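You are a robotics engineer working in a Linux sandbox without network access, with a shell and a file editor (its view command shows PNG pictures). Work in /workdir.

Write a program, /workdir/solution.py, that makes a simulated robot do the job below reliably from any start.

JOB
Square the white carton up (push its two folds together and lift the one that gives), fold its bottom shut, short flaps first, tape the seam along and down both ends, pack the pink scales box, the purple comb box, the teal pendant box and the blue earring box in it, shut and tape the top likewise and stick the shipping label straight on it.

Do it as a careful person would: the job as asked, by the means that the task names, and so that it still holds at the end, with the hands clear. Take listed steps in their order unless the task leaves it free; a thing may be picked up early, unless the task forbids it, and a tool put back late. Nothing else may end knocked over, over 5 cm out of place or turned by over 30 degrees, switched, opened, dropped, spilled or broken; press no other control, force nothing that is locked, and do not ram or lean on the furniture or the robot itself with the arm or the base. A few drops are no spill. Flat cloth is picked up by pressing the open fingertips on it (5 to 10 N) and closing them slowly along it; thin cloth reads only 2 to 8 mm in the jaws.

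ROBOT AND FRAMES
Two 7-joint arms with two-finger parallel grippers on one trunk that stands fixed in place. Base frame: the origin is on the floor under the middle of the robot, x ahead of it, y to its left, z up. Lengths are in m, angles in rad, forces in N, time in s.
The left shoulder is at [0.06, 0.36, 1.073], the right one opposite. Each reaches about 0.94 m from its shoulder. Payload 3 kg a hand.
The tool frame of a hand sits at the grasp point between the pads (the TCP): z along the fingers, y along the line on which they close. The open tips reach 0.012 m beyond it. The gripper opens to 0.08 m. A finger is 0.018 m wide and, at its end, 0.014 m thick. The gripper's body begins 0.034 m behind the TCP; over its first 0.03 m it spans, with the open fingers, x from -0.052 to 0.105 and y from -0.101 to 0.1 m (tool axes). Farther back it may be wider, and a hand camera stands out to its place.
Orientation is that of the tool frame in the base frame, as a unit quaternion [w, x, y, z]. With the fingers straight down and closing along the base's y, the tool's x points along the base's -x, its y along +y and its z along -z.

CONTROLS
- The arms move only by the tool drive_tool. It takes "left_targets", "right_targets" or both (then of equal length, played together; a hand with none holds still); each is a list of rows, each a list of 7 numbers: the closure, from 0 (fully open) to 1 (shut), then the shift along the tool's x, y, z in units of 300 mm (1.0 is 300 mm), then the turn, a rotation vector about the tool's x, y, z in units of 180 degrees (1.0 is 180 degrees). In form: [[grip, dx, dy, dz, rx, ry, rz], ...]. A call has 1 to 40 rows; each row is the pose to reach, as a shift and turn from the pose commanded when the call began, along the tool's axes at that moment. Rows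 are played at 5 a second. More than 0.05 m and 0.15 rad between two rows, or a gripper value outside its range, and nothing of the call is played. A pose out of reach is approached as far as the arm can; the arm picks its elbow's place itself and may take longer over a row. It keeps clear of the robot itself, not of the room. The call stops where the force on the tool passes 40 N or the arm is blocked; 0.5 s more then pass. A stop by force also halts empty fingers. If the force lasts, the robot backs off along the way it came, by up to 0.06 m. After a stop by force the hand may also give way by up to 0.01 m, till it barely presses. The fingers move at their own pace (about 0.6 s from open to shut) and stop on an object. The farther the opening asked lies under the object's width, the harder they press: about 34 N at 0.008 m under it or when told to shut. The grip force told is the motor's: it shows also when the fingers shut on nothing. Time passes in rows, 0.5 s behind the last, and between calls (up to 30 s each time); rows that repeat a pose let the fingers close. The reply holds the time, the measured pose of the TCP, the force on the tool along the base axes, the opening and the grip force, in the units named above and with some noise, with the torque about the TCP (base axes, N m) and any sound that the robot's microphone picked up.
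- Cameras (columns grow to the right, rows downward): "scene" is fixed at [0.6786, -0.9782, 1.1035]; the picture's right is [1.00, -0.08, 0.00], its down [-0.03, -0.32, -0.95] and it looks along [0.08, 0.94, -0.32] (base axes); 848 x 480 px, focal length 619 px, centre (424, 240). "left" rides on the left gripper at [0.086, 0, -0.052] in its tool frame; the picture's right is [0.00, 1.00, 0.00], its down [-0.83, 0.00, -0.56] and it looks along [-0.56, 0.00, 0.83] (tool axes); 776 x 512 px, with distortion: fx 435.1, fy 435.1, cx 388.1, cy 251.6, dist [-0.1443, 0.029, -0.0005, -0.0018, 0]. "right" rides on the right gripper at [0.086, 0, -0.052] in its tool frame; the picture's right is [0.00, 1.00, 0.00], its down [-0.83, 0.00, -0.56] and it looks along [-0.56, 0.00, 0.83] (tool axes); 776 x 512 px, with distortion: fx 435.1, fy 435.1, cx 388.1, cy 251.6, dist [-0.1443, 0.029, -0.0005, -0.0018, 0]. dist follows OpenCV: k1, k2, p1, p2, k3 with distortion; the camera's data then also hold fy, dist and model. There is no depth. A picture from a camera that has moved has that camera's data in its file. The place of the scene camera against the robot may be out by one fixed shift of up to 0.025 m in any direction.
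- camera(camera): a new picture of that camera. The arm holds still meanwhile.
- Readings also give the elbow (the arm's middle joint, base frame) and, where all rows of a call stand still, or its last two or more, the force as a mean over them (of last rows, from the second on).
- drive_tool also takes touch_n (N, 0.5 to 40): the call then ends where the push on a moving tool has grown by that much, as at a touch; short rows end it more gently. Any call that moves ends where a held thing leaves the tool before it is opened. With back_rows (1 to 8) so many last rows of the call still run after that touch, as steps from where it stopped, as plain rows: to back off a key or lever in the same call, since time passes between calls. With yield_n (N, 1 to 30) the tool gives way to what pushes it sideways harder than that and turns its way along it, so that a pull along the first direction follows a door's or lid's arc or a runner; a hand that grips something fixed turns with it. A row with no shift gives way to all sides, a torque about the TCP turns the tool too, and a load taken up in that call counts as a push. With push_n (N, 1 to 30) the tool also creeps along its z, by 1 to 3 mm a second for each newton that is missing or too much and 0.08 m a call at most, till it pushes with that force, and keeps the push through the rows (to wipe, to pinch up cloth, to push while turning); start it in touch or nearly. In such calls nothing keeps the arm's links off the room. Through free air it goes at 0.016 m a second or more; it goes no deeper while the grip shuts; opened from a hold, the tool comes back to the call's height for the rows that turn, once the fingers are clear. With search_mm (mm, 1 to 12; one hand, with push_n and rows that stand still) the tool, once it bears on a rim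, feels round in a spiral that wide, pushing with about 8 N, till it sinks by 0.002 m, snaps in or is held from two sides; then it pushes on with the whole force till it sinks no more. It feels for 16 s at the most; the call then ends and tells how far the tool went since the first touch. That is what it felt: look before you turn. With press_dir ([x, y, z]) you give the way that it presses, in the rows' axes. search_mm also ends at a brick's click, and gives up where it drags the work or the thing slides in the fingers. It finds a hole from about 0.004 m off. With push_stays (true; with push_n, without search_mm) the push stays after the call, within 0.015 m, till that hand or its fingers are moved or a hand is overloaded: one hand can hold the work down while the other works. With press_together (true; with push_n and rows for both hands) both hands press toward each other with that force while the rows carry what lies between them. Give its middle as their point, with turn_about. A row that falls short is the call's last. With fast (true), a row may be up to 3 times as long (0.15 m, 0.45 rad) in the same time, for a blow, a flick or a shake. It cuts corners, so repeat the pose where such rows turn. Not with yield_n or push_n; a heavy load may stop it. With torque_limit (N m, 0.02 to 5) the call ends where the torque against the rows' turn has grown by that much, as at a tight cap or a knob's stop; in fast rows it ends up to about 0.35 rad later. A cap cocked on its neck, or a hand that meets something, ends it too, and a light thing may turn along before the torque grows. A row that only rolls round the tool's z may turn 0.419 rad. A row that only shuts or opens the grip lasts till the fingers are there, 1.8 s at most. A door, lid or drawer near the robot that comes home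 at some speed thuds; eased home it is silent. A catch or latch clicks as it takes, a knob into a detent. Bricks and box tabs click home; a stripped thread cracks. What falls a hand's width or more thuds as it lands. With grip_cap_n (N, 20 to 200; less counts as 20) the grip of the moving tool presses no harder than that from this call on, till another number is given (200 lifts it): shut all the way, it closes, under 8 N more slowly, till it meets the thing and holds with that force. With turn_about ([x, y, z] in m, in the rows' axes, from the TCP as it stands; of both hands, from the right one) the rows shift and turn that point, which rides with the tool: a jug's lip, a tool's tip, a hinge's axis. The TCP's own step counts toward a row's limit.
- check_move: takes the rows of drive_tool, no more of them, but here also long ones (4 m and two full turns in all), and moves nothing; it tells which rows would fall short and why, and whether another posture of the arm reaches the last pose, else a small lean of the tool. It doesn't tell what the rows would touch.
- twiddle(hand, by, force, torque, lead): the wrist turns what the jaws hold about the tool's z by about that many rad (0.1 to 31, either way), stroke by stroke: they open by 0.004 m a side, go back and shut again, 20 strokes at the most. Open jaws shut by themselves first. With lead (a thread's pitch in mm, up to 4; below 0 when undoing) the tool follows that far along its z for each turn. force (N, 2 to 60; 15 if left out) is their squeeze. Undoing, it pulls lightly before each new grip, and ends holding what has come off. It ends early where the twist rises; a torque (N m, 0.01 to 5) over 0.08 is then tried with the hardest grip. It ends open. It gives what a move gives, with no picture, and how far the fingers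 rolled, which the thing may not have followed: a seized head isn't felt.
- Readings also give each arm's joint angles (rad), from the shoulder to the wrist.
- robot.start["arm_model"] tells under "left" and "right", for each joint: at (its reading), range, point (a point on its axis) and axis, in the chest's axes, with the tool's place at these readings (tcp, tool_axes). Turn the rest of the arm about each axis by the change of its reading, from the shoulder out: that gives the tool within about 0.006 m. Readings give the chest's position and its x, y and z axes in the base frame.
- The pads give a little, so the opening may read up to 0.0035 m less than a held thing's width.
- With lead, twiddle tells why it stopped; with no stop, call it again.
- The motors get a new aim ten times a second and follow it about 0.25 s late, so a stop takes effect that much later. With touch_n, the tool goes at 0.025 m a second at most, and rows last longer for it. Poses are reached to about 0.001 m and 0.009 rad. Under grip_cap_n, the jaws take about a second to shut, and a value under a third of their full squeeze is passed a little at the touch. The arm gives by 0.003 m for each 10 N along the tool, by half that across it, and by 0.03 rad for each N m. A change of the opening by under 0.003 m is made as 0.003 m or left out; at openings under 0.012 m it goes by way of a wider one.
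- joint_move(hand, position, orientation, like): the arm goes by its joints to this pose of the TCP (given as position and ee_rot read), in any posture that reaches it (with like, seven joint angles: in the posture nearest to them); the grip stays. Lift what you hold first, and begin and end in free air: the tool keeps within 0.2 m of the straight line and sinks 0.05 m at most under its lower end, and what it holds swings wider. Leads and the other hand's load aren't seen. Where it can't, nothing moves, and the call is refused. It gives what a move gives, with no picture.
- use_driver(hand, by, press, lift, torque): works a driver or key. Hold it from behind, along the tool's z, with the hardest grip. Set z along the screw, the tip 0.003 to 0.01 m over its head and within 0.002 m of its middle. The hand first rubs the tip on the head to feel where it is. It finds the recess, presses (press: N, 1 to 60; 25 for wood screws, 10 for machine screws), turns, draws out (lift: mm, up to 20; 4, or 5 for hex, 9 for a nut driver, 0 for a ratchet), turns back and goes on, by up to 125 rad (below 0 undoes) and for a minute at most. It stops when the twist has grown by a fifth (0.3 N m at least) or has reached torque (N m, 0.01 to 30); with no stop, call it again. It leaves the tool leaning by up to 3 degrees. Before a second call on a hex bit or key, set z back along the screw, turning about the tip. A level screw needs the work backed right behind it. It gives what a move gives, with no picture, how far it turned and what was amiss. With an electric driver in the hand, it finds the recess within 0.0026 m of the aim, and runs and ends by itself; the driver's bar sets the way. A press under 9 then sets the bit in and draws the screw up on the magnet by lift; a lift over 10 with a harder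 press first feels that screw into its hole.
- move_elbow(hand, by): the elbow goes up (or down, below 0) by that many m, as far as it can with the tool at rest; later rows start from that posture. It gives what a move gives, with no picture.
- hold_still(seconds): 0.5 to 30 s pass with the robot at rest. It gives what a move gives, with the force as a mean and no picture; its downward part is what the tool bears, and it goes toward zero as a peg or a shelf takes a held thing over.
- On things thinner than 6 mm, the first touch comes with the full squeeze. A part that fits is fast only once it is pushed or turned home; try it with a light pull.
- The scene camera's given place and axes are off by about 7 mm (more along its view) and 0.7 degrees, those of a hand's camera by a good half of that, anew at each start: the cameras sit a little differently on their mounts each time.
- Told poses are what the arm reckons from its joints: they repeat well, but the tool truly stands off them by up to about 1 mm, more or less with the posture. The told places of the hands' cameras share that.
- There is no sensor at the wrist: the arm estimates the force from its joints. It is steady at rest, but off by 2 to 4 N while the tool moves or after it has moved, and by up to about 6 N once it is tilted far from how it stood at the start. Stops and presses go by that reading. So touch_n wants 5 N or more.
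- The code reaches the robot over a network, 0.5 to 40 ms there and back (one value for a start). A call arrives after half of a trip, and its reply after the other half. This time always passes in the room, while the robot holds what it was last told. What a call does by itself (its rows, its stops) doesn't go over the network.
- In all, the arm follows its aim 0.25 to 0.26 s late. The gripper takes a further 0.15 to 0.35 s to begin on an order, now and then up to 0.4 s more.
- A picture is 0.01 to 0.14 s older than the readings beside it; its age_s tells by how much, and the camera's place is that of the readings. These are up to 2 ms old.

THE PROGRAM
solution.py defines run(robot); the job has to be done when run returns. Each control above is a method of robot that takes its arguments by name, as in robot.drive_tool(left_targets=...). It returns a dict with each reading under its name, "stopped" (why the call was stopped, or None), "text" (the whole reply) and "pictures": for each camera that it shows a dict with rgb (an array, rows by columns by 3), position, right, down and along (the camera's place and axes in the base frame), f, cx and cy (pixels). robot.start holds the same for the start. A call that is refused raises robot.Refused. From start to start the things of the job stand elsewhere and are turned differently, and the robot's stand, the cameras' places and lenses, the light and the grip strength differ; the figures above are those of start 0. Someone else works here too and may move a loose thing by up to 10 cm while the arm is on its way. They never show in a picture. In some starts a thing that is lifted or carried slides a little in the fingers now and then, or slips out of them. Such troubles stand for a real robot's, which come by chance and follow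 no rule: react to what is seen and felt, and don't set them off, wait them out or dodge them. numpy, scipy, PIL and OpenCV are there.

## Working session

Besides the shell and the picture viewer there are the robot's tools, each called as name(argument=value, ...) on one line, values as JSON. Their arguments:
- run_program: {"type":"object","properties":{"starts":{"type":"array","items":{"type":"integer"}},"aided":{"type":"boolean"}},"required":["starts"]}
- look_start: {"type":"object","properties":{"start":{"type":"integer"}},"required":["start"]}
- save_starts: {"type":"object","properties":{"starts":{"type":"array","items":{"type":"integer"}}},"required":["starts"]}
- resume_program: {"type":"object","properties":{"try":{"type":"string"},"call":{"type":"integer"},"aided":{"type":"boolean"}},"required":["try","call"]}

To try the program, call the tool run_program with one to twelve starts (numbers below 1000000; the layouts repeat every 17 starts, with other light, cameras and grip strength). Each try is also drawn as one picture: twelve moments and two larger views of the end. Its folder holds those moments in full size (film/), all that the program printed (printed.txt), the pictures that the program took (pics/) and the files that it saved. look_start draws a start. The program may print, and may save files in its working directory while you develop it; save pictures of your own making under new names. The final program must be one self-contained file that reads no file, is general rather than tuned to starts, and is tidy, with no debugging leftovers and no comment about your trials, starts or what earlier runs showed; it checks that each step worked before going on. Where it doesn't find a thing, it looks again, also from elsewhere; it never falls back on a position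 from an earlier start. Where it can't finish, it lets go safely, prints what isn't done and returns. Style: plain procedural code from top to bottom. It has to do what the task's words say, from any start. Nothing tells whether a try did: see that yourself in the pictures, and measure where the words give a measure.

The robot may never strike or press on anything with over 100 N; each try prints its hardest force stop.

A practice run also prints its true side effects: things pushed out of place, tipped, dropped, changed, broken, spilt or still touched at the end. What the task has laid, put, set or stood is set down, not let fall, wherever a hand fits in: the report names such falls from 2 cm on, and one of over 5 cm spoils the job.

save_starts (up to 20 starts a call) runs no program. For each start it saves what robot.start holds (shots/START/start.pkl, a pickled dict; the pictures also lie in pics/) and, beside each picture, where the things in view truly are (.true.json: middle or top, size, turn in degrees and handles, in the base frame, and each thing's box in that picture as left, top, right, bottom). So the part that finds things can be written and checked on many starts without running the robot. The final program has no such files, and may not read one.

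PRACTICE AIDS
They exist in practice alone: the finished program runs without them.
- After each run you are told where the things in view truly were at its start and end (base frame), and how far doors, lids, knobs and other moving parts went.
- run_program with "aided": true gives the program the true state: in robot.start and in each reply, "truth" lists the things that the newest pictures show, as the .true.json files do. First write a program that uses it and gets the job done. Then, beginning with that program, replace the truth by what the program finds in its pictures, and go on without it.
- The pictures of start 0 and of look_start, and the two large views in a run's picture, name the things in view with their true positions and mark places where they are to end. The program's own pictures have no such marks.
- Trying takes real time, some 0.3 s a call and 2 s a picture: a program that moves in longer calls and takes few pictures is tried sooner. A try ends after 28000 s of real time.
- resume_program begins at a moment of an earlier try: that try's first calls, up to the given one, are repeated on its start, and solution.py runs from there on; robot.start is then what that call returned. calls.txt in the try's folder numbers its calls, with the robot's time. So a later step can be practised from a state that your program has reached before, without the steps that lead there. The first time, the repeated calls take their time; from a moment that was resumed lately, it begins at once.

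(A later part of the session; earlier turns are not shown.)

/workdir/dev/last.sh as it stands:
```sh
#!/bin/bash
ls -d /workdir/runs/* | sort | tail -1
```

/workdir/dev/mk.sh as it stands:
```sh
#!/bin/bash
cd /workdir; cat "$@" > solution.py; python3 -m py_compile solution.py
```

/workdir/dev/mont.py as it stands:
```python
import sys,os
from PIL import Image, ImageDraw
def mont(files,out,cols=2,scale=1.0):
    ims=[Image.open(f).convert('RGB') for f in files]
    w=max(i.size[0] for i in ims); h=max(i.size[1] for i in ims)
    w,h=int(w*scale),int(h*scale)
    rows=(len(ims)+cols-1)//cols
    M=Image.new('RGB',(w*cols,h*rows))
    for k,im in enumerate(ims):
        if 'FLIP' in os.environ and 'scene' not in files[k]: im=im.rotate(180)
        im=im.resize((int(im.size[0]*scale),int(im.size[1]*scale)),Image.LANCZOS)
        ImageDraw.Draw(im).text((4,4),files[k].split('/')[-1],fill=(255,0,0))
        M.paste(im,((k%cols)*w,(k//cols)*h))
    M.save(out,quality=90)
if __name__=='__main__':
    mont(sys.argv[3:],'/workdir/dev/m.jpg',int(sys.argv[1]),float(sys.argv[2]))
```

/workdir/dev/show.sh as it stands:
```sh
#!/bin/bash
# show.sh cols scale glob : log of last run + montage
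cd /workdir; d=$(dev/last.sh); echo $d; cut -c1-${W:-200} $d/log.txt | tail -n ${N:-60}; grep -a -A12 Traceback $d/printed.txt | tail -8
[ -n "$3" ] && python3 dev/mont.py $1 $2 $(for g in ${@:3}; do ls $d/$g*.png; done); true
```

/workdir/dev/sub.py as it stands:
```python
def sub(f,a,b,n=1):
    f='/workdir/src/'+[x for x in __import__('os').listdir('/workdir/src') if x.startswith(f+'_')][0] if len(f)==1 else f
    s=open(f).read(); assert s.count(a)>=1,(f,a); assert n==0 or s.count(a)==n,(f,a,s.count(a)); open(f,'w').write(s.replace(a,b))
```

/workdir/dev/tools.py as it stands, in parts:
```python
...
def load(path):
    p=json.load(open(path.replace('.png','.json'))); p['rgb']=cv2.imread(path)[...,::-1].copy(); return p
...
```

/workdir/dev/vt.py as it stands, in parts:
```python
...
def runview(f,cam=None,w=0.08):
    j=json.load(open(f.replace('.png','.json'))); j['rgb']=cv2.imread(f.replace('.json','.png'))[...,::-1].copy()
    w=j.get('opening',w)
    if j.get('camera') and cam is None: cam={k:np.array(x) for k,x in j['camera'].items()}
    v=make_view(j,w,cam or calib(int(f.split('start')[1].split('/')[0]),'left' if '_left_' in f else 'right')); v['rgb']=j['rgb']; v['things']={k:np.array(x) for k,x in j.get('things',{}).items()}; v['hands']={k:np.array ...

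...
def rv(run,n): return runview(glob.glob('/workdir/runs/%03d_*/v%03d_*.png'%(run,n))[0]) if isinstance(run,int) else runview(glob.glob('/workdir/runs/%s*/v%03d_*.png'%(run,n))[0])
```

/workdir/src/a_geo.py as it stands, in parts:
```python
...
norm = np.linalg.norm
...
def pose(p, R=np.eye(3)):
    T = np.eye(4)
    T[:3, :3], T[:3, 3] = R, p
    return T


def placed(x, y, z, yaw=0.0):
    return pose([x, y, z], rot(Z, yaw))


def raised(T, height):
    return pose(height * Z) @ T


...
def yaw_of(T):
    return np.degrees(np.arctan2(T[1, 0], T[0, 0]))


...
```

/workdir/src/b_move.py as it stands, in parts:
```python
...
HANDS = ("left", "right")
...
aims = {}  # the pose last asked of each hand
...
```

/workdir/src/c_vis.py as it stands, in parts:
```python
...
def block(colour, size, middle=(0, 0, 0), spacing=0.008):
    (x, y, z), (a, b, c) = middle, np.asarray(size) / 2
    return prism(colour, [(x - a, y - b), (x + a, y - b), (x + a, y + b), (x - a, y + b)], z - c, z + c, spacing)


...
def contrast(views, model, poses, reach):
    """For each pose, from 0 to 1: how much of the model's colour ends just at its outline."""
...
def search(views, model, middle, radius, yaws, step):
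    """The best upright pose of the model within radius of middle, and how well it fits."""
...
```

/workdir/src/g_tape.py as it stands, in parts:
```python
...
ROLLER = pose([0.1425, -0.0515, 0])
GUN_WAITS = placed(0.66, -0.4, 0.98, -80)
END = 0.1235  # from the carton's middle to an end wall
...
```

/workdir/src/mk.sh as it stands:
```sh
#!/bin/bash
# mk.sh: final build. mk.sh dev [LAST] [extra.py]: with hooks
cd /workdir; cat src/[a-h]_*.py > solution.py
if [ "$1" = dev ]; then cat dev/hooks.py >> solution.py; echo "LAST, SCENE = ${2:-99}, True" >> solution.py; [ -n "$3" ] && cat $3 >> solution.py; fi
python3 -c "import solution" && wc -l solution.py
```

View /workdir/dev/m.jpg

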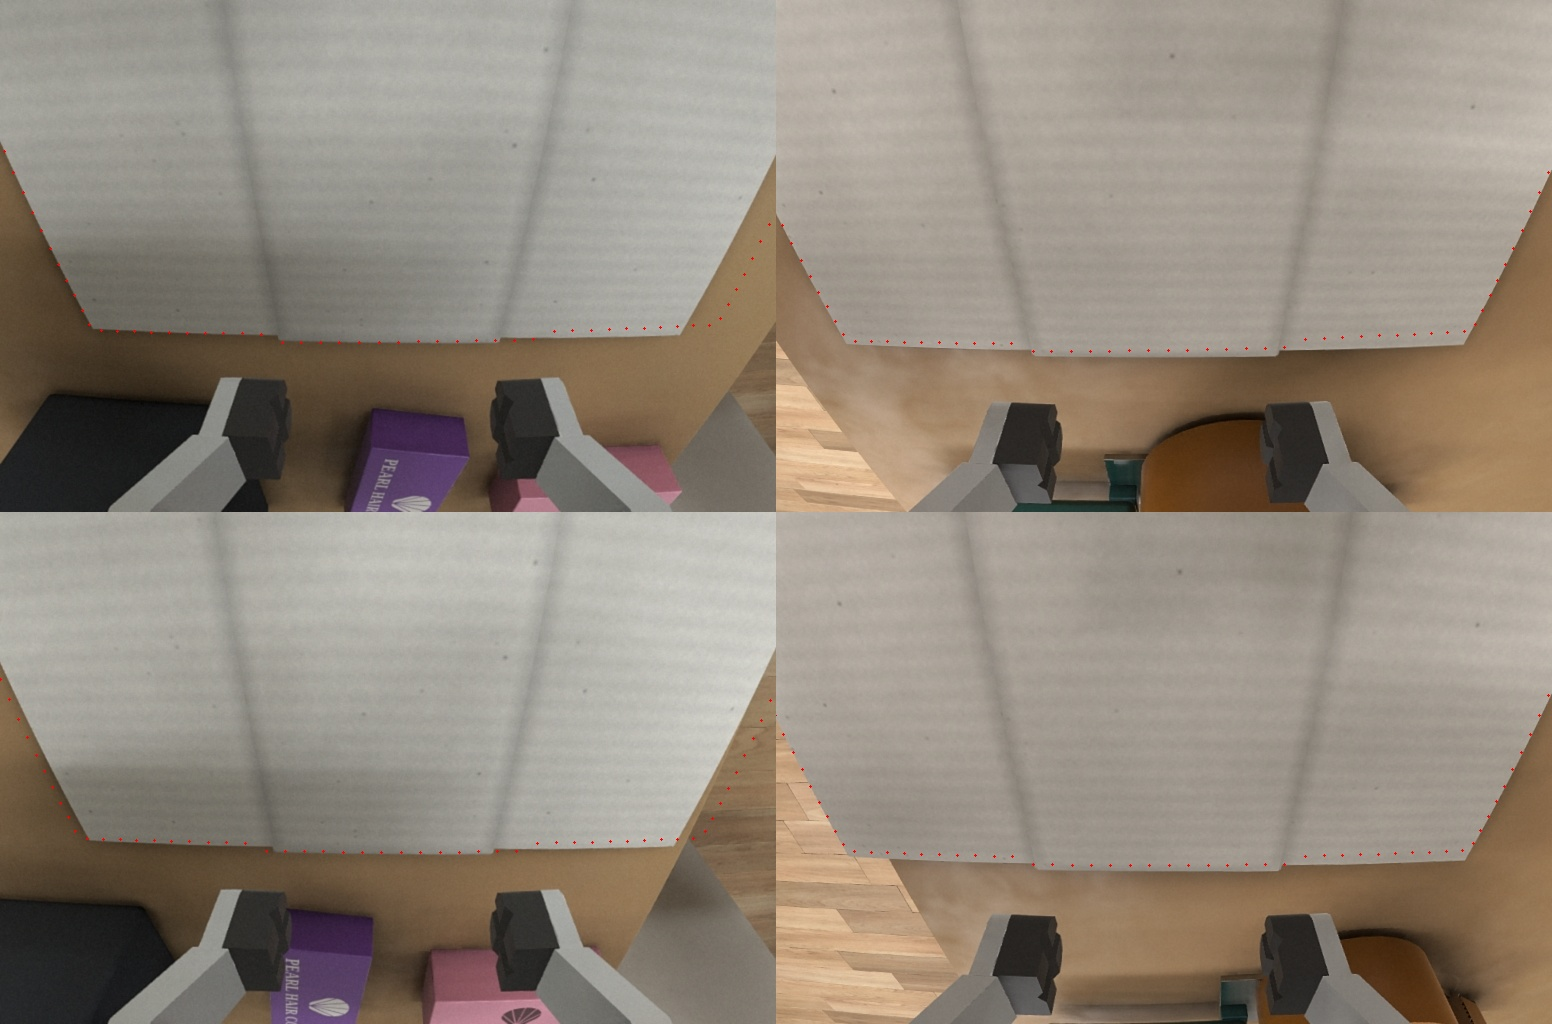

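```bash
cd /workdir/dev && cat > t1.py <<'E'
from vt import *
cams={h:{k:np.array(x) for k,x in json.load(open(glob.glob('runs/046*/v%03d*.json'%n)[0]))['camera'].items()} for h,n in (('left',4),('right',5))}
def r45(n):
    f=glob.glob('runs/045*/v%03d*.png'%n)[0]; return runview(f,cams['left' if '_left_' in f else 'right'])
sets=[[r45(5),r45(6)],[r45(7),r45(8)],[r45(9)],[r45(10),r45(11)]]
def mk(hw,hl,top,slope,fl):
    c,p,a,b=block("white",(2*hw,2*hl,top-.74),(0,0,(top+.74)/2-.747))
    p[abs(p[:,0])>.052,1]*=1-fl/hl; p[p[:,2]>-.006,2]-=slope*p[p[:,2]>-.006,1]
    return [(c,p,a,b)]
def cost(q,r):
    m=mk(*q[:5]); T=placed(q[5],q[6],.747,q[7]*100)
    return -sum(contrast(s,m,T[None],r*k)[0] for s,k in zip(sets,(1,2,2,1)))
q=np.array([.136,.206,.7495,.01,.0045,.725,-.15,0])
for r in (.003,.002,.001,.0007):
    q=minimize(cost,q,args=(r,),method='Nelder-Mead',options=dict(initial_simplex=q+np.vstack([np.zeros(8),np.diag([r,r,r,5*r,r,r,r,2*r])]),maxfev=500)).x; print(q,cost(q,r))
for q in (q,[.136,.205,.7495,.01,.0045]):
  m=mk(*q[:5])
  for s in sets+[[rv(46,a),rv(46,a+1)] for a in (6,8,10)]:
    T,f=search(s,m,np.array([.7,-.15,.747]),.1,np.arange(-18,19,9),.012); print(T[:2,3],round(yaw_of(T),2),round(f,2))
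E
python3 t1.py
```

```text
[ 0.1352  0.2059  0.7501  0.0133  0.0038  0.7272 -0.1508  0.0022] -3.9420338334353673
[ 0.1358  0.2062  0.7498  0.0209  0.0023  0.7257 -0.1492  0.0073] -3.942443242915899
[ 0.1374  0.2076  0.7492  0.0231  0.0032  0.7259 -0.1486 -0.0009] -3.8955185493753586
[ 0.1362  0.207   0.7498  0.0202  0.003   0.7259 -0.149  -0.0001] -3.6015993175923304
[ 0.7268 -0.208 ] 0.17 0.16
[ 0.726  -0.1489] -0.13 0.99
[ 0.7267 -0.1502] 0.45 0.99
[ 0.7256 -0.1482] -0.04 0.96
[ 0.6701 -0.1386] -2.27 0.98
[ 0.6696 -0.1378] -2.23 0.94
[ 0.664  -0.1382] -0.66 0.97
[ 0.7259 -0.1482] 0.79 0.41
[ 0.7247 -0.1462] -0.45 0.61
[ 0.7274 -0.1506] 1.09 0.9
[ 0.7236 -0.1466] -0.2 0.43
[ 0.6709 -0.1362] -2.08 0.62
[ 0.6676 -0.1362] -2.43 0.42
[ 0.6624 -0.1352] -1.16 0.6
```

```bash
cd /workdir && PYTHONPATH=dev python3 - <<'E'
from sub import sub
sub('d','"flat": ([-0.137, -0.202, -0.007], [0.137, 0.202, 0.005])','"flat": ([-0.136, -0.207, -0.007], [0.136, 0.207, 0.003])')
sub('d','''1 - 0.0045 / high[along]
''','''1 - 0.004 / high[along]
    if stage == "flat":  # it gapes a little toward its right fold
        points[:, 2] -= 0.02 * points[:, 1] * (points[:, 2] > -0.006)
''')
sub('c','''    if not (filled > 0.3).any():
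        return pose(middle), 0.0
''','''    spots = spots[(filled > 0.3) | (norm((spots - middle)[:, :2], axis=1) < 2 * step)]
''')
sub('c','for spot in spots[filled > 0.3] for','for spot in spots for')
sub('f','pair = [raised(aims[hand], -0.0015) for hand in HANDS]','pair = [raised(aims[hand], -0.003) for hand in HANDS]')
sub('e','height = aims["left"][2, 3] - 0.0015','height = aims["left"][2, 3] - 0.0025')
E
src/mk.sh dev
```

```text
1091 solution.py
```

run_program(starts=[9], aided=true)

```text
start 9: the program ran to its end; ended at 229 s after 112 calls; force stops 0; side effects: parcel gun is still touched; picture: runs/047_start9/film.png
truly, at the start (base frame, m): white carton middle [0.725, -0.065, 0.742], turned -90.0 degrees; pink scales box middle [0.586, 0.123, 0.756], turned 176.0 degrees; white carton inside top [0.68, -0.065, 0.828], turned -90.0 degrees; purple comb box middle [0.718, 0.169, 0.752], turned 80.0 degrees; teal pendant box middle [0.59, 0.364, 0.754], turned -85.0 degrees; blue earring box middle [0.723, 0.354, 0.755], turned 147.0 degrees; shipping label middle [0.83, 0.17, 0.815], turned -90.0 degrees; white carton back bottom flap middle [0.631, -0.235, 0.752], turned to 0.0 degrees (shut 90.0, open 0.0); white carton right bottom flap middle [0.635, -0.27, 0.745], turned to -0.0 degrees (shut 90.0, open 0.0); white carton front bottom flap middle [0.631, -0.065, 0.742], turned to 0.0 degrees (shut 90.0, open 0.0); white carton left bottom flap middle [0.635, -0.03, 0.749], turned to 0.0 degrees (shut 90.0, open 0.0); white carton back wall middle [0.725, -0.235, 0.752], turned to 178.0 degrees (shut 90.0, open 0.0); white carton right wall middle [0.725, -0.271, 0.745], turned to 2.0 degrees (shut 90.0, open 0.0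); white carton left wall middle [0.725, -0.03, 0.749], turned to 2.0 degrees (shut 90.0, open 0.0); white carton back top flap middle [0.819, -0.235, 0.752], turned to 0.0 degrees (shut 90.0, open 0.0); white carton right top flap middle [0.815, -0.27, 0.745], turned to -0.0 degrees (shut 90.0, open 0.0)
truly, at the end (base frame, m): white carton middle [0.641, -0.06, 0.876], turned -180.0 degrees; pink scales box middle [0.606, 0.182, 0.756], turned 176.0 degrees; white carton inside top [0.641, -0.147, 0.921], turned -180.0 degrees; purple comb box middle [0.718, 0.169, 0.752], turned 80.0 degrees; teal pendant box middle [0.59, 0.364, 0.754], turned -85.0 degrees; blue earring box middle [0.723, 0.354, 0.755], turned 147.0 degrees; shipping label middle [0.83, 0.17, 0.815], turned -90.0 degrees; teal tape gun middle [0.661, -0.399, 0.98], turned -80.0 degrees; white carton front bottom flap middle [0.641, -0.091, 0.957], turned to 45.4 degrees (shut 90.0, open 0.0); white carton right bottom flap middle [0.562, -0.147, 0.926], turned to 86.9 degrees (shut 90.0, open 0.0); white carton back bottom flap middle [0.641, -0.203, 0.958], turned to 45.0 degrees (shut 90.0, open 0.0); white carton back wall middle [0.641, -0.234, 0.876], turned to 90.1 degrees (shut 90.0, open 0.0); white carton right wall middle [0.519, -0.147, 0.876], turned to 89.9 degrees (shut 90.0, open 0.0); white carton left bottom flap middle [0.72, -0.147, 0.926], turned to 86.9 degrees (shut 90.0, open 0.0); white carton back top flap middle [0.641, -0.233, 0.783], turned to 0.6 degrees (shut 90.0, open 0.0); white carton left wall middle [0.763, -0.147, 0.876], turned to 89.9 degrees (shut 90.0, open 0.0)
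truly, parts that move: white carton back bottom flap turns from 90 (shut) to 0 (open) degrees: 0 at the start, 0 to 88.7 on the way, 45 at the end; white carton right bottom flap turns from 90 (shut) to 0 (open) degrees: -0 at the start, -0 to 159.4 on the way, 86.9 at the end; white carton front bottom flap turns from 90 (shut) to 0 (open) degrees: 0 at the start, 0 to 89.1 on the way, 45.4 at the end; white carton left bottom flap turns from 90 (shut) to 0 (open) degrees: 0 at the start, 0 to 155.9 on the way, 86.9 at the end; white carton back wall turns from 90 (shut) to 0 (open) degrees: 178 at the start, 45.4 to 178 on the way, 90.1 at the end; white carton right wall turns from 90 (shut) to 0 (open) degrees: 2 at the start, 2 to 134.6 on the way, 89.9 at the end; white carton left wall turns from 90 (shut) to 0 (open) degrees: 2 at the start, 2 to 134.6 on the way, 89.9 at the end; white carton back top flap turns from 90 (shut) to 0 (open) degrees: 0 at the start, 0 to 0.6 on the way, 0.6 at the end
TROUBLE tape the bottom the arm stopped: a pose is out of reach
```

```bash
cd /workdir && N=75 W=220 dev/show.sh 3 0.7 'v*trouble' 'v*hover'
```

```text
/workdir/runs/047_start9
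     = C[.647 -.06 .876] y-180.0 t90 lb=61 lw=88 rb=62
72 t154 fold_flaps/fold_short_flaps:802 l[498, -144, 900] F[6, 2, 0] w80 r[791, -148, 902] F[-4, 0, 1] w80
     = C[.636 -.06 .876] y-179.0 t90 lb=156 lw=95 rb=159
73 t159 fold_flaps/fold_short_flaps:804 l[509, -144, 1037] F[0, 2, -2] w80 r[774, -151, 1050] F[1, -1, 1] w80
     = C[.634 -.062 .876] y-176.0 t90 lb=84 lw=92 rb=86
74 t160 fold_flaps/fold_short_flaps:805 l[492, -8, 1056] F[-1, 3, 0] w80 r[744, -287, 1057] F[1, -1, 1] w80
75 t161 fold_long_flaps/grip:162 l[492, -8, 1056] F[-1, 3, 0] w50 r[744, -287, 1057] F[1, -1, 1] w50
76 t163 fold_flaps/fold_long_flaps:817 l[618, -38, 994] F[-1, 4, 0] w50 r[670, -257, 996] F[0, -2, -1] w50
77 t167 fold_flaps/fold_long_flaps:820 l[621, -88, 982] F[1, 10, 4] w50 r[669, -207, 982] F[-1, -9, 4] w50
     = C[.639 -.061 .876] y-178.0 t90 Bb=42 fb=41 lb=87 lw=90 rb=86
78 t170 fold_flaps/fold_long_flaps:820 l[619, -113, 943] F[-1, 5, 5] w50 r[669, -182, 944] F[-1, -2, 5] w50
     = C[.638 -.061 .876] y-178.0 t90 Bb=89 fb=89 lb=90 lw=91 rb=90
79 t173 fold_flaps/fold_long_flaps:823 l[618, -43, 995] F[-2, 2, -1] w50 r[669, -253, 995] F[1, -1, 1] w50
     = C[.638 -.061 .876] y-178.0 t90 Bb=45 fb=46 lb=87 lw=90 rb=87
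#### STEP 3 tape the bottom at call 79 t173 real 144
   pic v013_scene_step3
81 t175 true_up/locate_carton:420 l[644, 133, 930] F[-2, 4, 0] w50 r[643, -427, 930] F[-1, -2, 1] w50
   pic v014_left_locate_carton
     = C[.638 -.061 .876] y-178.0 t90 Bb=45 fb=46 lw=90 rb=87
   pic v015_right_locate_carton
   see carton True 0.58 [ 0.6407 -0.148 ] 2.6  0.7s
84 t177 carry_carton/grip:162 l[644, 133, 930] F[-2, 4, 0] w70 r[644, -427, 930] F[-1, -2, 1] w70
85 t179 true_up/carry_carton:755 l[635, -9, 902] F[-2, 3, 0] w70 r[647, -287, 902] F[-1, -2, 0] w70
86 t180 true_up/carry_carton:756 l[636, -37, 902] F[-2, 3, -1] w70 r[646, -258, 902] F[0, -2, 0] w70
87 t182 true_up/carry_carton:758 l[637, -45, 905] F[-2, 8, 0] w70 r[646, -252, 905] F[1, -6, 0] w70
     = C[.638 -.061 .876] y-177.0 t90 Bb=45 fb=45 lw=90 rb=87
88 t183 true_up/carry_carton:758 l[637, -45, 904] F[-2, 9, 0] w70 r[646, -252, 906] F[1, -7, 0] w70
     = C[.638 -.062 .876] y-177.0 t90 Bb=45 fb=45 lw=90 rb=87
89 t185 true_up/carry_carton:758 l[637, -45, 904] F[-2, 11, 0] w70 r[646, -251, 906] F[1, -9, 0] w70
     = C[.638 -.061 .876] y-177.0 t90 Bb=45 fb=45 lw=90 rb=87
90 t190 true_up/carry_carton:763 l[647, -44, 907] F[-2, 11, -1] w70 r[646, -250, 907] F[1, -8, 0] w70
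     = C[.641 -.061 .876] y-180.0 t90 Bb=45 fb=45 lw=90 rb=87
91 t192 true_up/carry_carton:764 l[647, -43, 904] F[-2, 11, 0] w70 r[646, -250, 905] F[0, -9, 1] w70
     = C[.641 -.06 .876] y-180.0 t90 Bb=45 fb=45 lw=90 rb=87
92 t193 true_up/carry_carton:765 l[645, -22, 904] F[-2, 3, 0] w70 r[645, -271, 904] F[1, -2, 1] w70
93 t194 true_up/carry_carton:766 l[645, 17, 952] F[-2, 3, -1] w70 r[645, -311, 952] F[1, -2, 0] w70
94 t196 true_up/locate_carton:420 l[645, 133, 930] F[-3, 4, -1] w70 r[645, -427, 930] F[0, -1, 1] w70
   pic v016_left_locate_carton
   pic v017_right_locate_carton
   see carton True 0.54 [ 0.6399 -0.1464] 0.3  0.7s
97 t198 take_gun/grip:162 r[645, -427, 930] F[0, -2, 0] w50
98 t204 locate/travel:176 r[715, -476, 980] F[0, 0, 1] w50
   pic v018_right_locate
   see gun True 0.93 [ 0.7351 -0.4767] 2.6 err [ 2 -1  0] 1 0.4s
100 t206 hover/travel:176 r[736, -493, 889] F[0, 0, 2] w50
   pic v019_right_hover
   see gun True 0.69 [ 0.734  -0.4774] 3.0 err [ 1 -1  0] 1 0.5s
102 t208 hover/travel:176 r[685, -496, 824] F[0, 0, 2] w50
   pic v020_right_hover
   see gun True 0.84 [ 0.7319 -0.4771] 2.5 err [-1 -1  0] 1 0.6s
104 t212 tape_seam/take_gun:853 r[685, -496, 769] F[0, -1, 2] w50
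105 t213 take_gun/grip:162 r[685, -496, 769] F[1, -1, 2] w22
     = gun[.733 -.477 .769] y3.0 t0
106 t216 tape_seam/take_gun:856 r[685, -496, 919] F[0, 0, -2] w22
     = gun[.733 -.476 .919] y3.0 t0
107 t222 tape_seam:923 r[634, -354, 980] F[0, 0, -2] w22
     = gun[.661 -.399 .98] y-80.0 t0
108 t223 lay_tape/grip:162 l[645, 133, 930] F[-2, 4, 0] w64
     = gun[.66 -.399 .98] y-80.0 t0
109 t229 lay_tape/travel:176 l[580, -120, 1059] F[0, 1, 0] w64 left hand out of reach, approached as far as the arm can: row 26 (row 26: the arm would meet the other arm; short by 0.004 m and 0.035 rad)
     = gun[.661 -.399 .98] y-80.0 t0
TROUBLE the arm stopped: a pose is out of reach [('<lambda>', 995), ('tape_seam', 924), ('lay_tape', 886), ('travel', 176), ('move', 152), ('drive', 138)]
_contact_force: [-0.7, 1.7, -3.0]
right_wrist_torque: [0.31, 0.11, -0.16]
right_grip_width: 0.022
right_grip_force: 40.9
right_joint angles: [0.209, 0.182, -0.176, 2.093, -0.113, 0.86, 1.506]
right_elbow: [0.1967, -0.3458, 1.369]
left joints allow a turn about the tool's z of: [0.0, -1.745]
chest position: [0.0, 0.0001, 1.0728]
chest axes: [[1.0, 0.0, -0.0001], [0.0, 1.0, 0.0], [0.0001, 0.0, 1.0]]
   pic v021_scene_trouble
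     = C[.641 -.06 .876] y-180.0 t90 Bb=45 fb=45 lb=87 lw=90 rb=87
   pic v022_left_trouble
   pic v023_right_trouble
```

View /workdir/dev/m.jpg

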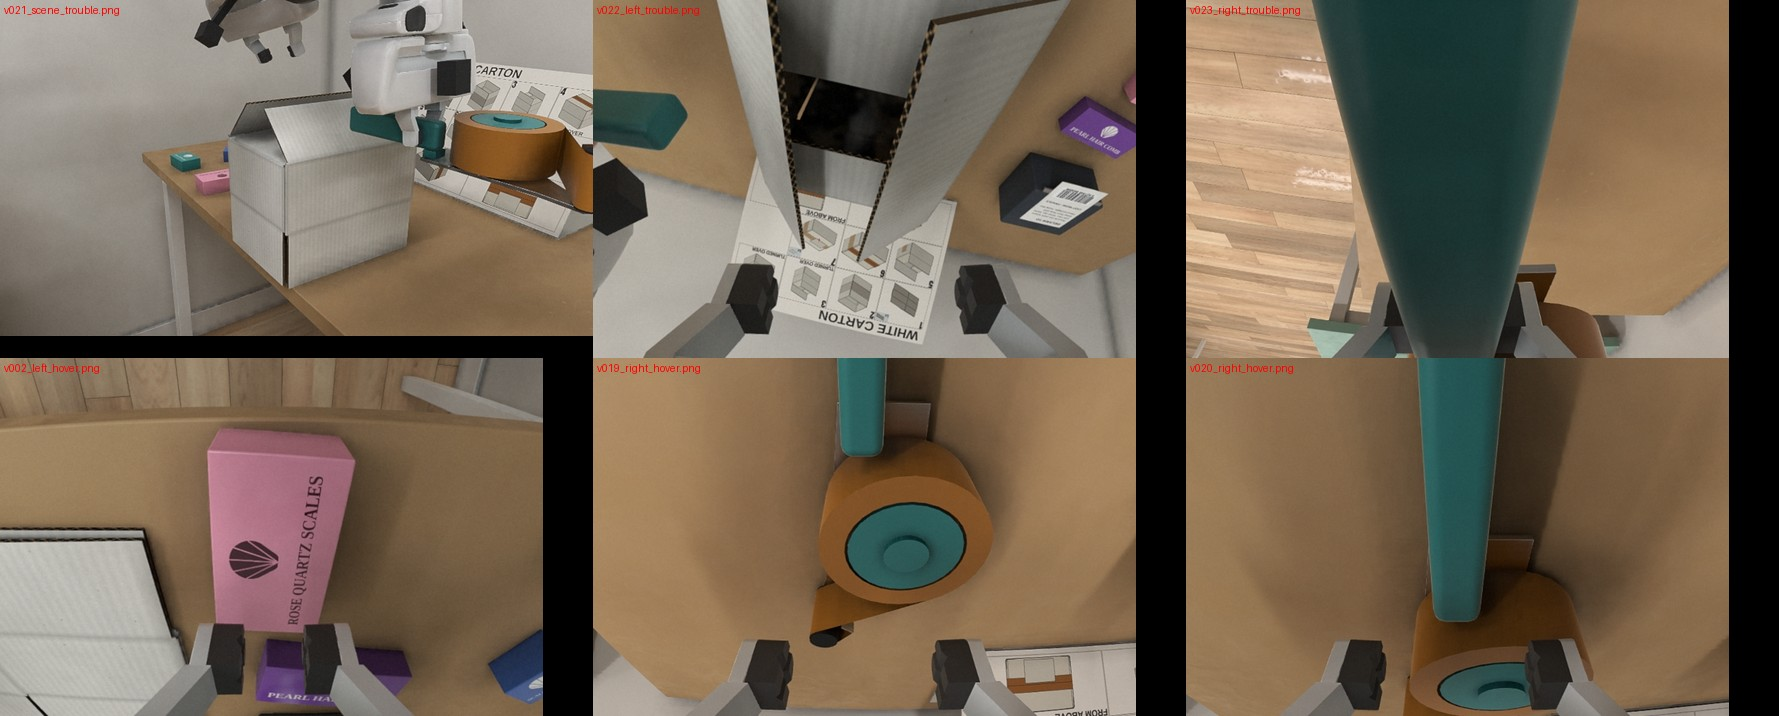

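```bash
cd /workdir && sed -n 14,95p runs/047_start9/log.txt | cut -c1-170 | grep -v pic; sed -i 's/GUN_WAITS = placed(0.66, -0.4, 0.98, -80)/GUN_WAITS = placed(0.68, -0.5, 0.98, -80)/' src/g_tape.py; src/mk.sh dev
```

```text
8 t13 drag_box/grip:162 l[620, 120, 1080] F[0, 1, 0] w20
9 t15 hover/travel:176 l[586, 124, 824] F[0, 1, 1] w20
   see pink True 1.00 [0.5867 0.1237] -4.0 err [1 1 0] 0 0.2s
11 t17 clear_boxes/drag_box:557 l[587, 124, 793] F[1, 2, 0] w20
12 t19 clear_boxes/drag_box:558 l[587, 124, 784] F[0, 0, 0] w20 TOUCH
13 t23 clear_boxes/drag_box:560 l[607, 184, 784] F[-1, -1, 7] w20
     = pink[.606 .182 .756] y176.0 t0
14 t24 clear_boxes/drag_box:562 l[606, 184, 831] F[0, 0, 0] w20
15 t25 locate/travel:176 l[586, 184, 980] F[1, 0, 0] w20
   see pink True 1.00 [0.6073 0.182 ] -3.9 err [1 0 0] 0 0.2s
17 t27 lay_out/grip:162 l[586, 184, 980] F[1, 0, 0] w50 r[620, -260, 1080] F[0, -1, 2] w50
18 t31 lay_out/travel:176 l[725, 10, 824] F[0, 0, 0] w50
19 t36 lay_out/travel:176 r[727, -309, 826] F[0, 0, 1] w50
   see carton True 0.92 [ 0.7256 -0.1486] 0.1  0.5s
22 t38 square_up/lay_out:662 l[725, 10, 772] F[1, 1, 1] w50
23 t40 square_up/lay_out:663 l[725, 10, 761] F[0, 1, 2] w50 TOUCH
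24 t41 square_up/lay_out:662 r[727, -309, 775] F[0, 0, 2] w50
25 t43 square_up/lay_out:663 r[726, -309, 765] F[-1, -1, 3] w50 TOUCH
26 t48 square_up/lay_out:665 l[661, 20, 762] F[0, 1, 3] w50 r[661, -299, 765] F[3, 0, 7] w50
27 t50 square_up/lay_out:668 l[660, 20, 1021] F[0, 0, 0] w50 r[659, -299, 1020] F[0, 0, 1] w50
   see carton True 0.94 [ 0.6676 -0.1382] 0.8  0.5s
30 t52 square_up/grip:162 l[660, 20, 1021] F[0, 0, 0] w50 r[659, -299, 1020] F[0, 0, 1] w50
31 t54 square_up/travel:176 l[664, 86, 843] F[1, 0, 0] w50
32 t56 square_up/travel:176 r[671, -362, 842] F[0, 1, 1] w50
33 t59 square_up:727 l[665, 86, 768] F[1, 2, 0] w50 r[671, -362, 767] F[0, 0, 1] w50
34 t61 square_up:728 l[664, 86, 754] F[0, 1, 2] w50 r[671, -362, 753] F[0, 0, 3] w50
35 t62 square_up:731 l[665, 80, 754] F[0, 2, -1] w50 r[671, -357, 753] F[0, -3, 5] w50
36 t64 square_up:731 l[664, 78, 753] F[0, 2, 0] w50 r[671, -355, 753] F[0, -2, 4] w50
37 t65 square_up:731 l[665, 77, 753] F[0, 5, -1] w50 r[671, -353, 753] F[0, -5, 5] w50
38 t66 square_up:731 l[665, 77, 753] F[0, 9, 1] w50 r[671, -353, 753] F[0, -9, 5] w50
39 t74 open_tube/follow:702 l[665, 92, 826] F[-1, 4, -1] w50 r[670, -278, 867] F[0, -3, 1] w50
40 t83 open_tube/follow:702 l[664, 109, 926] F[-1, 4, -1] w50 r[667, -107, 905] F[1, -2, 1] w50
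41 t85 open_tube/follow:702 l[665, 95, 933] F[-2, 5, 0] w50 r[668, -106, 904] F[0, -4, 3] w50
42 t86 square_up/open_tube:710 l[665, 91, 932] F[-2, 5, -1] w50 r[668, -102, 905] F[0, -3, 3] w50 TOUCH
43 t91 square_up/open_tube:711 l[665, 91, 932] F[-2, 6, 0] w50 r[667, -103, 904] F[2, -3, 3] w50
44 t97 open_tube/follow:702 l[665, 49, 954] F[-2, 5, -1] w50 r[667, -216, 803] F[0, -2, 1] w50
45 t98 square_up/open_tube:713 r[667, -245, 803] F[0, -1, 2] w50
46 t100 square_up/open_tube:714 r[668, -261, 964] F[0, -2, 1] w50
47 t103 square_up/open_tube:715 l[666, -28, 966] F[-3, 4, 0] w50
48 t106 square_up/open_tube:716 r[669, -231, 965] F[0, -4, 1] w50
49 t108 square_up/open_tube:717 l[666, 1, 966] F[-2, 4, 0] w50 r[668, -259, 965] F[0, -2, 1] w50
50 t109 square_up/locate_carton:420 l[666, 150, 930] F[-2, 3, 0] w50 r[666, -409, 929] F[1, -2, 1] w50
51 t110 locate_carton/settle:170 r[667, -410, 930] F[1, -2, 1] w50
     = C[.663 -.039 .864] y91.0 t90 lw=90
   see carton True 0.69 [ 0.6653 -0.1254] 2.0  0.7s
54 t112 carry_carton/grip:162 l[666, 150, 930] F[-1, 3, 1] w70 r[667, -410, 930] F[1, -2, 1] w70
55 t116 square_up/carry_carton:755 l[661, 12, 913] F[-3, 4, -1] w70 r[669, -263, 914] F[0, -2, 1] w70
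56 t118 square_up/carry_carton:756 l[662, -17, 914] F[-3, 4, 0] w70 r[669, -234, 914] F[0, -2, 0] w70
57 t120 square_up/carry_carton:758 l[662, -24, 916] F[-4, 8, 1] w70 r[670, -227, 917] F[0, -7, 0] w70
     = C[.663 -.039 .864] y29.0 t90 lw=90
58 t121 square_up/carry_carton:758 l[662, -24, 916] F[-4, 10, 1] w70 r[669, -226, 917] F[0, -9, 0] w70
     = C[.663 -.039 .864] y-95.0 t90 lw=90
59 t127 square_up/carry_carton:763 l[696, -46, 881] F[-2, 9, 2] w70 r[695, -248, 881] F[0, -7, 0] w70
     = C[.644 -.06 .88] y180.0 t89 lw=89
60 t128 square_up/carry_carton:764 l[697, -46, 878] F[-3, 9, 2] w70 r[695, -248, 878] F[0, -7, 1] w70
     = C[.644 -.061 .878] y180.0 t89 lw=89
61 t130 square_up/carry_carton:765 l[695, -25, 879] F[-2, 3, 1] w70 r[695, -269, 878] F[0, -1, -1] w70
     = C[.645 -.06 .876] y-180.0 t90 lw=89
62 t130 square_up/carry_carton:766 l[695, 15, 926] F[-3, 3, -1] w70 r[694, -309, 926] F[0, -2, -1] w70
#### STEP 2 fold the bottom shut at call 62 t130 real 113
64 t132 true_up/locate_carton:420 l[645, 133, 930] F[-2, 4, 0] w70 r[644, -427, 930] F[0, -2, 2] w70
   see carton True 0.55 [ 0.6439 -0.1474] 0.3  0.6s
67 t134 fold_short_flaps/grip:162 l[645, 133, 930] F[-2, 4, 0] w80 r[645, -427, 930] F[0, -2, 2] w80
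68 t137 fold_flaps/fold_short_flaps:797 l[462, 2, 1076] F[0, 2, -1] w80 r[765, -307, 1076] F[0, 0, 1] w80
69 t140 fold_flaps/fold_short_flaps:798 l[453, -146, 1051] F[-1, 1, -1] w80 r[824, -152, 1074] F[0, -2, 1] w80
70 t142 fold_flaps/fold_short_flaps:799 l[453, -145, 1008] F[0, 2, 0] w80 r[826, -150, 1030] F[2, -1, 1] w80
71 t147 fold_flaps/fold_short_flaps:800 l[512, -144, 960] F[2, 2, 6] w80 r[774, -150, 972] F[-2, -1, 8] w80
     = C[.647 -.06 .876] y-180.0 t90 lb=61 lw=88 rb=62
72 t154 fold_flaps/fold_short_flaps:802 l[498, -144, 900] F[6, 2, 0] w80 r[791, -148, 902] F[-4, 0, 1] w80
     = C[.636 -.06 .876] y-179.0 t90 lb=156 lw=95 rb=159
1091 solution.py
```

resume_program(try="047_start9", call=79, aided=true)

```text
start 9: the program ran to its end; ended at 443 s after 132 calls; force stops 0; side effects: none; picture: runs/048_start9/film.png
truly, at the start (base frame, m): white carton middle [0.725, -0.065, 0.742], turned -90.0 degrees; pink scales box middle [0.586, 0.123, 0.756], turned 176.0 degrees; white carton inside top [0.68, -0.065, 0.828], turned -90.0 degrees; purple comb box middle [0.718, 0.169, 0.752], turned 80.0 degrees; teal pendant box middle [0.59, 0.364, 0.754], turned -85.0 degrees; blue earring box middle [0.723, 0.354, 0.755], turned 147.0 degrees; shipping label middle [0.83, 0.17, 0.815], turned -90.0 degrees; white carton back bottom flap middle [0.631, -0.235, 0.752], turned to 0.0 degrees (shut 90.0, open 0.0); white carton right bottom flap middle [0.635, -0.27, 0.745], turned to -0.0 degrees (shut 90.0, open 0.0); white carton front bottom flap middle [0.631, -0.065, 0.742], turned to 0.0 degrees (shut 90.0, open 0.0); white carton left bottom flap middle [0.635, -0.03, 0.749], turned to 0.0 degrees (shut 90.0, open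 0.0); white carton back wall middle [0.725, -0.235, 0.752], turned to 178.0 degrees (shut 90.0, open 0.0); white carton right wall middle [0.725, -0.271, 0.745], turned to 2.0 degrees (shut 90.0, open 0.0); white carton left wall middle [0.725, -0.03, 0.749], turned to 2.0 degrees (shut 90.0, open 0.0); white carton back top flap middle [0.819, -0.235, 0.752], turned to 0.0 degrees (shut 90.0, open 0.0); white carton right top flap middle [0.815, -0.27, 0.745], turned to -0.0 degrees (shut 90.0, open 0.0)
truly, at the end (base frame, m): white carton middle [0.66, -0.059, 0.793], turned 0.0 degrees; pink scales box middle [0.606, 0.182, 0.756], turned 176.0 degrees; teal pendant box middle [0.59, 0.364, 0.754], turned -85.0 degrees; blue earring box middle [0.723, 0.354, 0.755], turned 147.0 degrees; white carton front top flap middle [0.66, -0.061, 0.887], turned to 1.4 degrees (shut 90.0, open 0.0); white carton back top flap middle [0.659, -0.232, 0.887], turned to 1.4 degrees (shut 90.0, open 0.0); white carton back wall middle [0.659, -0.233, 0.793], turned to 90.0 degrees (shut 90.0, open 0.0); white carton back bottom flap middle [0.659, -0.19, 0.742], turned to 89.4 degrees (shut 90.0, open 0.0); white carton left top flap middle [0.538, -0.146, 0.883], turned to 1.0 degrees (shut 90.0, open 0.0); white carton left wall middle [0.537, -0.146, 0.793], turned to 90.0 degrees (shut 90.0, open 0.0); white carton right top flap middle [0.781, -0.147, 0.883], turned to -0.1 degrees (shut 90.0, open 0.0); teal tape gun middle [0.733, -0.477, 0.769], turned 3.0 degrees; label feeder middle [0.856, 0.17, 0.777], turned -90.0 degrees
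truly, parts that move: white carton back bottom flap turns from 90 (shut) to 0 (open) degrees: 0 at the start, 0 to 89.6 on the way, 89.4 at the end; white carton right bottom flap turns from 90 (shut) to 0 (open) degrees: -0 at the start, -0 to 159.4 on the way, 89.7 at the end; white carton front bottom flap turns from 90 (shut) to 0 (open) degrees: 0 at the start, 0 to 89.6 on the way, 89.5 at the end; white carton left bottom flap turns from 90 (shut) to 0 (open) degrees: 0 at the start, 0 to 155.9 on the way, 87.3 at the end; white carton back wall turns from 90 (shut) to 0 (open) degrees: 178 at the start, 45.4 to 178 on the way, 90 at the end; white carton right wall turns from 90 (shut) to 0 (open) degrees: 2 at the start, 2 to 134.6 on the way, 90 at the end; white carton left wall turns from 90 (shut) to 0 (open) degrees: 2 at the start, 2 to 134.6 on the way, 90 at the end; white carton back top flap turns from 90 (shut) to 0 (open) degrees: 0 at the start, 0 to 1.5 on the way, 1.4 at the end
TROUBLE pack the boxes the carton does not stay in its place
```

```bash
cd /workdir && grep -v "pic v" runs/048_start9/log.txt | cut -c1-190 | sed -n 16,125p; N=0 dev/show.sh 3 0.7 'v*tape_seam' 'v*step4' 'v*step5' 'v*scene_trouble' | tail -1
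```

```text
     = gun[.733 -.476 .769] y3.0 t0
93 t195 tape_seam/take_gun:856 r[685, -497, 919] F[0, -1, -4] w22
     = gun[.732 -.477 .919] y3.0 t0
94 t201 tape_seam:923 r[655, -454, 980] F[1, 0, -3] w22
     = gun[.68 -.498 .98] y-80.0 t0
95 t202 lay_tape/grip:162 l[644, 132, 930] F[-2, 5, 0] w64
     = gun[.681 -.498 .98] y-80.0 t0
96 t209 lay_tape/travel:176 l[573, -151, 1034] F[0, 2, 0] w64
97 t212 tape_seam/lay_tape:887 l[574, -152, 953] F[-1, 1, 9] w64
     = C[.638 -.061 .876] y-178.0 t90 Bb=80 fb=81 lw=90 rb=89; gun[.68 -.498 .98] y-80.0 t0
98 t214 tape_seam/lay_tape:888 l[574, -152, 945] F[0, 1, 11] w63
     = C[.638 -.061 .876] y-178.0 t90 Bb=88 fb=88 lw=90 rb=90
99 t221 tape_seam/lay_tape:890 r[840, -290, 1142] F[0, -1, -3] w22
     = C[.638 -.061 .876] y-178.0 t90 Bb=89 fb=89 lw=90 rb=90; gun[.858 -.289 1.094] y-54.0 t90
100 t223 tape_seam/lay_tape:891 r[836, -140, 1073] F[0, -3, -3] w22
     = gun[.853 -.139 1.025] y107.0 t90
101 t224 lay_tape/settle:170 r[835, -141, 1072] F[0, -3, -2] w22
     = gun[.852 -.14 1.023] y101.0 t90
102 t225 tape_seam/lay_tape:893 r[816, -142, 1071] F[1, -2, -3] w22
     = gun[.833 -.14 1.023] y93.0 t90
103 t227 tape_seam/lay_tape:894 r[805, -143, 1072] F[4, -1, -4] w22 heard: rip
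     = gun[.823 -.141 1.024] y8.0 t90
104 t231 tape_seam/lay_tape:895 r[804, -142, 1120] F[5, -2, -2] w22 heard: rip, rip
     = gun[.822 -.141 1.072] y7.0 t90
105 t232 tape_seam/lay_tape:896 r[741, -145, 1134] F[0, -2, -1] w22
     = C[.638 -.061 .876] y-178.0 t90 Bb=90 fb=89 lw=90 rb=90; gun[.77 -.143 1.091] y3.0 t90
106 t236 tape_seam/lay_tape:897 r[695, -147, 1134] F[3, -3, 3] w22 heard: rip
     = gun[.724 -.145 1.091] y3.0 t90
107 t239 tape_seam/lay_tape:899 l[573, 9, 994] F[0, 1, 0] w64
108 t240 lay_tape/grip:162 l[573, 9, 994] F[0, 0, 0] w80
109 t244 tape_seam/lay_tape:901 l[638, -86, 955] F[0, 3, -1] w80
     = C[.638 -.061 .876] y-178.0 t90 Bb=90 fb=90 lw=90 rb=90
110 t247 tape_seam/lay_tape:902 l[638, -87, 944] F[-3, 4, 13] w80
     = gun[.723 -.145 1.091] y3.0 t90
111 t253 tape_seam/lay_tape:903 r[558, -153, 1116] F[2, -2, 0] w22 heard: rip, rip, rip, rip
     = gun[.6 -.15 1.086] y3.0 t90
112 t260 tape_seam/lay_tape:904 r[400, -160, 1092] F[-2, -2, 0] w22 heard: rip, rip, rip, rip
     = gun[.447 -.157 1.072] y3.0 t90
113 t266 tape_seam/lay_tape:906 r[369, -161, 1063] F[0, -2, -4] w22
     = gun[.418 -.159 1.048] y3.0 t90
114 t267 tape_seam/lay_tape:908 r[369, -160, 1057] F[-2, -2, -4] w22
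     = gun[.419 -.158 1.044] y3.0 t90
115 t271 tape_seam/lay_tape:909 r[370, -160, 1005] F[-3, -2, -3] w22
     = gun[.419 -.158 .992] y2.0 t90
116 t273 tape_seam/lay_tape:912 r[396, -159, 1030] F[0, -3, -3] w22
     = gun[.443 -.157 1.008] y2.0 t90
117 t275 tape_seam/lay_tape:912 r[411, -159, 1039] F[-4, -2, -2] w22 heard: snap
     = gun[.455 -.156 1.012] y3.0 t90
118 t283 tape_seam/lay_tape:915 r[443, -358, 1171] F[0, -2, -3] w22
     = gun[.475 -.356 1.132] y3.0 t90
119 t288 tape_seam:925 r[655, -454, 979] F[0, -2, -4] w22
     = gun[.681 -.499 .978] y-80.0 t1
120 t294 tape_seam/put_gun_back:865 r[685, -497, 868] F[0, -1, -3] w22
     = gun[.733 -.477 .867] y3.0 t0
121 t296 tape_seam/put_gun_back:866 r[685, -497, 793] F[0, 0, -3] w22
     = gun[.732 -.477 .793] y3.0 t0
122 t300 tape_seam/put_gun_back:867 r[685, -497, 769] F[0, 0, -1] w22 TOUCH
     = gun[.733 -.477 .769] y3.0 t0
123 t301 put_gun_back/grip:162 r[685, -497, 769] F[0, 0, 1] w50
124 t303 tape_seam/put_gun_back:869 r[686, -498, 969] F[0, -2, 1] w50
     = C[.639 -.061 .876] y-178.0 t90 Bb=90 fb=90 lw=90 rb=90
125 t304 tape_seam:927 l[639, -87, 1044] F[-1, 2, -1] w80
126 t309 tape_seam/travel:176 l[582, -151, 1107] F[0, 0, 0] w80
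127 t310 travel/settle:170 l[581, -151, 1099] F[-1, 0, 0] w80
129 t312 tape_seam:930 l[581, 149, 1099] F[1, -1, 1] w80
#### STEP 4 turn the carton over at call 129 t312 real 155
131 t317 turn_over/locate_carton:420 l[640, 131, 930] F[-3, 4, 0] w80 r[642, -429, 930] F[0, -2, 0] w50
   see carton True 0.56 [ 0.6415 -0.1483] 2.5  0.6s
134 t319 carry_carton/grip:162 l[640, 131, 930] F[-2, 4, 0] w30 r[642, -429, 930] F[0, -2, 0] w30
135 t323 turn_over/carry_carton:755 l[635, -12, 896] F[-3, 4, 0] w30 r[647, -285, 896] F[-1, -3, 1] w30
136 t325 turn_over/carry_carton:756 l[636, -41, 896] F[-2, 4, 0] w30 r[646, -256, 896] F[0, -3, 0] w30
137 t327 turn_over/carry_carton:758 l[637, -48, 898] F[-2, 8, 0] w30 r[646, -250, 899] F[1, -6, -2] w30
     = C[.639 -.062 .877] y-178.0 t90 Bb=90 fb=90 lw=90 rb=90
138 t328 turn_over/carry_carton:758 l[637, -48, 898] F[-2, 10, 0] w30 r[646, -250, 899] F[1, -9, -1] w30
     = C[.639 -.062 .876] y-178.0 t90 Bb=90 fb=90 lw=90 rb=90
139 t334 turn_over/carry_carton:763 l[720, -47, 867] F[-4, 11, 0] w30 r[720, -249, 868] F[1, -8, 0] w30
     = C[.698 -.061 .865] y173.0 t90 Bb=90 fb=90 lw=90 rb=90
140 t335 turn_over/carry_carton:764 l[720, -47, 866] F[-3, 11, 2] w30 r[721, -249, 867] F[2, -9, 3] w30
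     = C[.698 -.061 .864] y177.0 t90 Bb=90 fb=90 lw=90 rb=90
141 t337 turn_over/carry_carton:765 l[719, -26, 865] F[-3, 4, -1] w30 r[719, -269, 866] F[0, -3, 0] w30
     = C[.699 -.061 .864] y91.0 t90 Bb=90 fb=90 lw=90 rb=90
142 t338 turn_over/carry_carton:766 l[719, 14, 913] F[-4, 3, 1] w30 r[720, -310, 914] F[-1, -2, 1] w30
143 t339 turn_over/locate_carton:420 l[699, 133, 929] F[-3, 4, 1] w30 r[701, -428, 929] F[-2, -2, 1] w30
     = C[.699 -.061 .864] y91.0 t90 Bb=90 fb=90 rb=90
   see carton True 0.59 [ 0.6968 -0.1448] -0.2  0.6s
146 t341 carry_carton/grip:162 l[699, 133, 929] F[-3, 4, 1] w70 r[701, -428, 930] F[-2, -2, 1] w70
147 t345 turn_over/carry_carton:755 l[664, -6, 883] F[-4, 5, -1] w70 r[663, -284, 884] F[1, -2, 1] w70
148 t347 turn_over/carry_carton:756 l[664, -35, 882] F[-4, 6, 0] w70 r[663, -256, 883] F[1, -3, 1] w70
149 t349 turn_over/carry_carton:758 l[664, -41, 885] F[-3, 10, -2] w70 r[664, -248, 886] F[1, -7, 1] w70
     = C[.7 -.059 .864] y-65.0 t90 Bb=90 fb=90 rb=90
150 t355 turn_over/carry_carton:763 l[664, -45, 828] F[-2, 8, 0] w70 r[664, -251, 829] F[0, -5, 1] w70
     = C[.659 -.061 .793] y0.0 t90 Bb=90 fb=90 rb=90
151 t356 turn_over/carry_carton:764 l[665, -44, 825] F[-2, 7, 0] w70 r[664, -251, 826] F[0, -5, 1] w70
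152 t358 turn_over/carry_carton:765 l[664, -23, 826] F[-3, 4, -1] w70 r[665, -272, 827] F[0, -1, 0] w70
153 t358 turn_over/carry_carton:766 l[665, 17, 873] F[-2, 4, -1] w70 r[664, -311, 874] F[0, -1, 1] w70
#### STEP 5 pack the boxes at call 153 t358 real 201
     = C[.659 -.061 .793] y0.0 t90 Bb=90 fb=90 lw=90
155 t360 true_up/locate_carton:420 l[644, 132, 929] F[-2, 5, 0] w70 r[645, -429, 930] F[0, -2, 1] w70
156 t361 locate_carton/settle:170 l[645, 133, 930] F[-2, 4, -1] w70
157 t362 locate_carton/settle:170 r[645, -427, 930] F[0, -3, 1] w70
   see carton True 0.58 [ 0.6589 -0.1458] 0.5  0.7s
160 t364 carry_carton/grip:162 l[645, 133, 930] F[-3, 4, -1] w70 r[645, -427, 930] F[0, -3, 1] w70
161 t365 true_up/carry_carton:755 l[658, -6, 818] F[-1, 4, -1] w70 r[660, -285, 817] F[-2, -1, 2] w70
162 t367 true_up/carry_carton:756 l[658, -36, 818] F[-3, 4, 0] w70 r[660, -255, 817] F[0, -2, 0] w70
163 t369 true_up/carry_carton:758 l[658, -42, 820] F[-2, 7, 0] w70 r[661, -249, 821] F[0, -5, 0] w70
     = C[.659 -.059 .793] y0.0 t90 Bb=90 fb=90 lw=90
164 t370 true_up/carry_carton:758 l[658, -43, 821] F[-2, 9, -1] w70 r[660, -249, 821] F[0, -6, 0] w70
165 t371 true_up/carry_carton:758 l[659, -43, 820] F[-2, 10, 0] w70 r[660, -249, 821] F[0, -8, 0] w70
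166 t377 true_up/carry_carton:763 l[646, -43, 823] F[-2, 11, -1] w70 r[646, -250, 823] F[0, -8, 1] w70
     = C[.659 -.06 .793] y0.0 t90 Bb=90 fb=90 lw=90
/workdir/runs/048_start9
```

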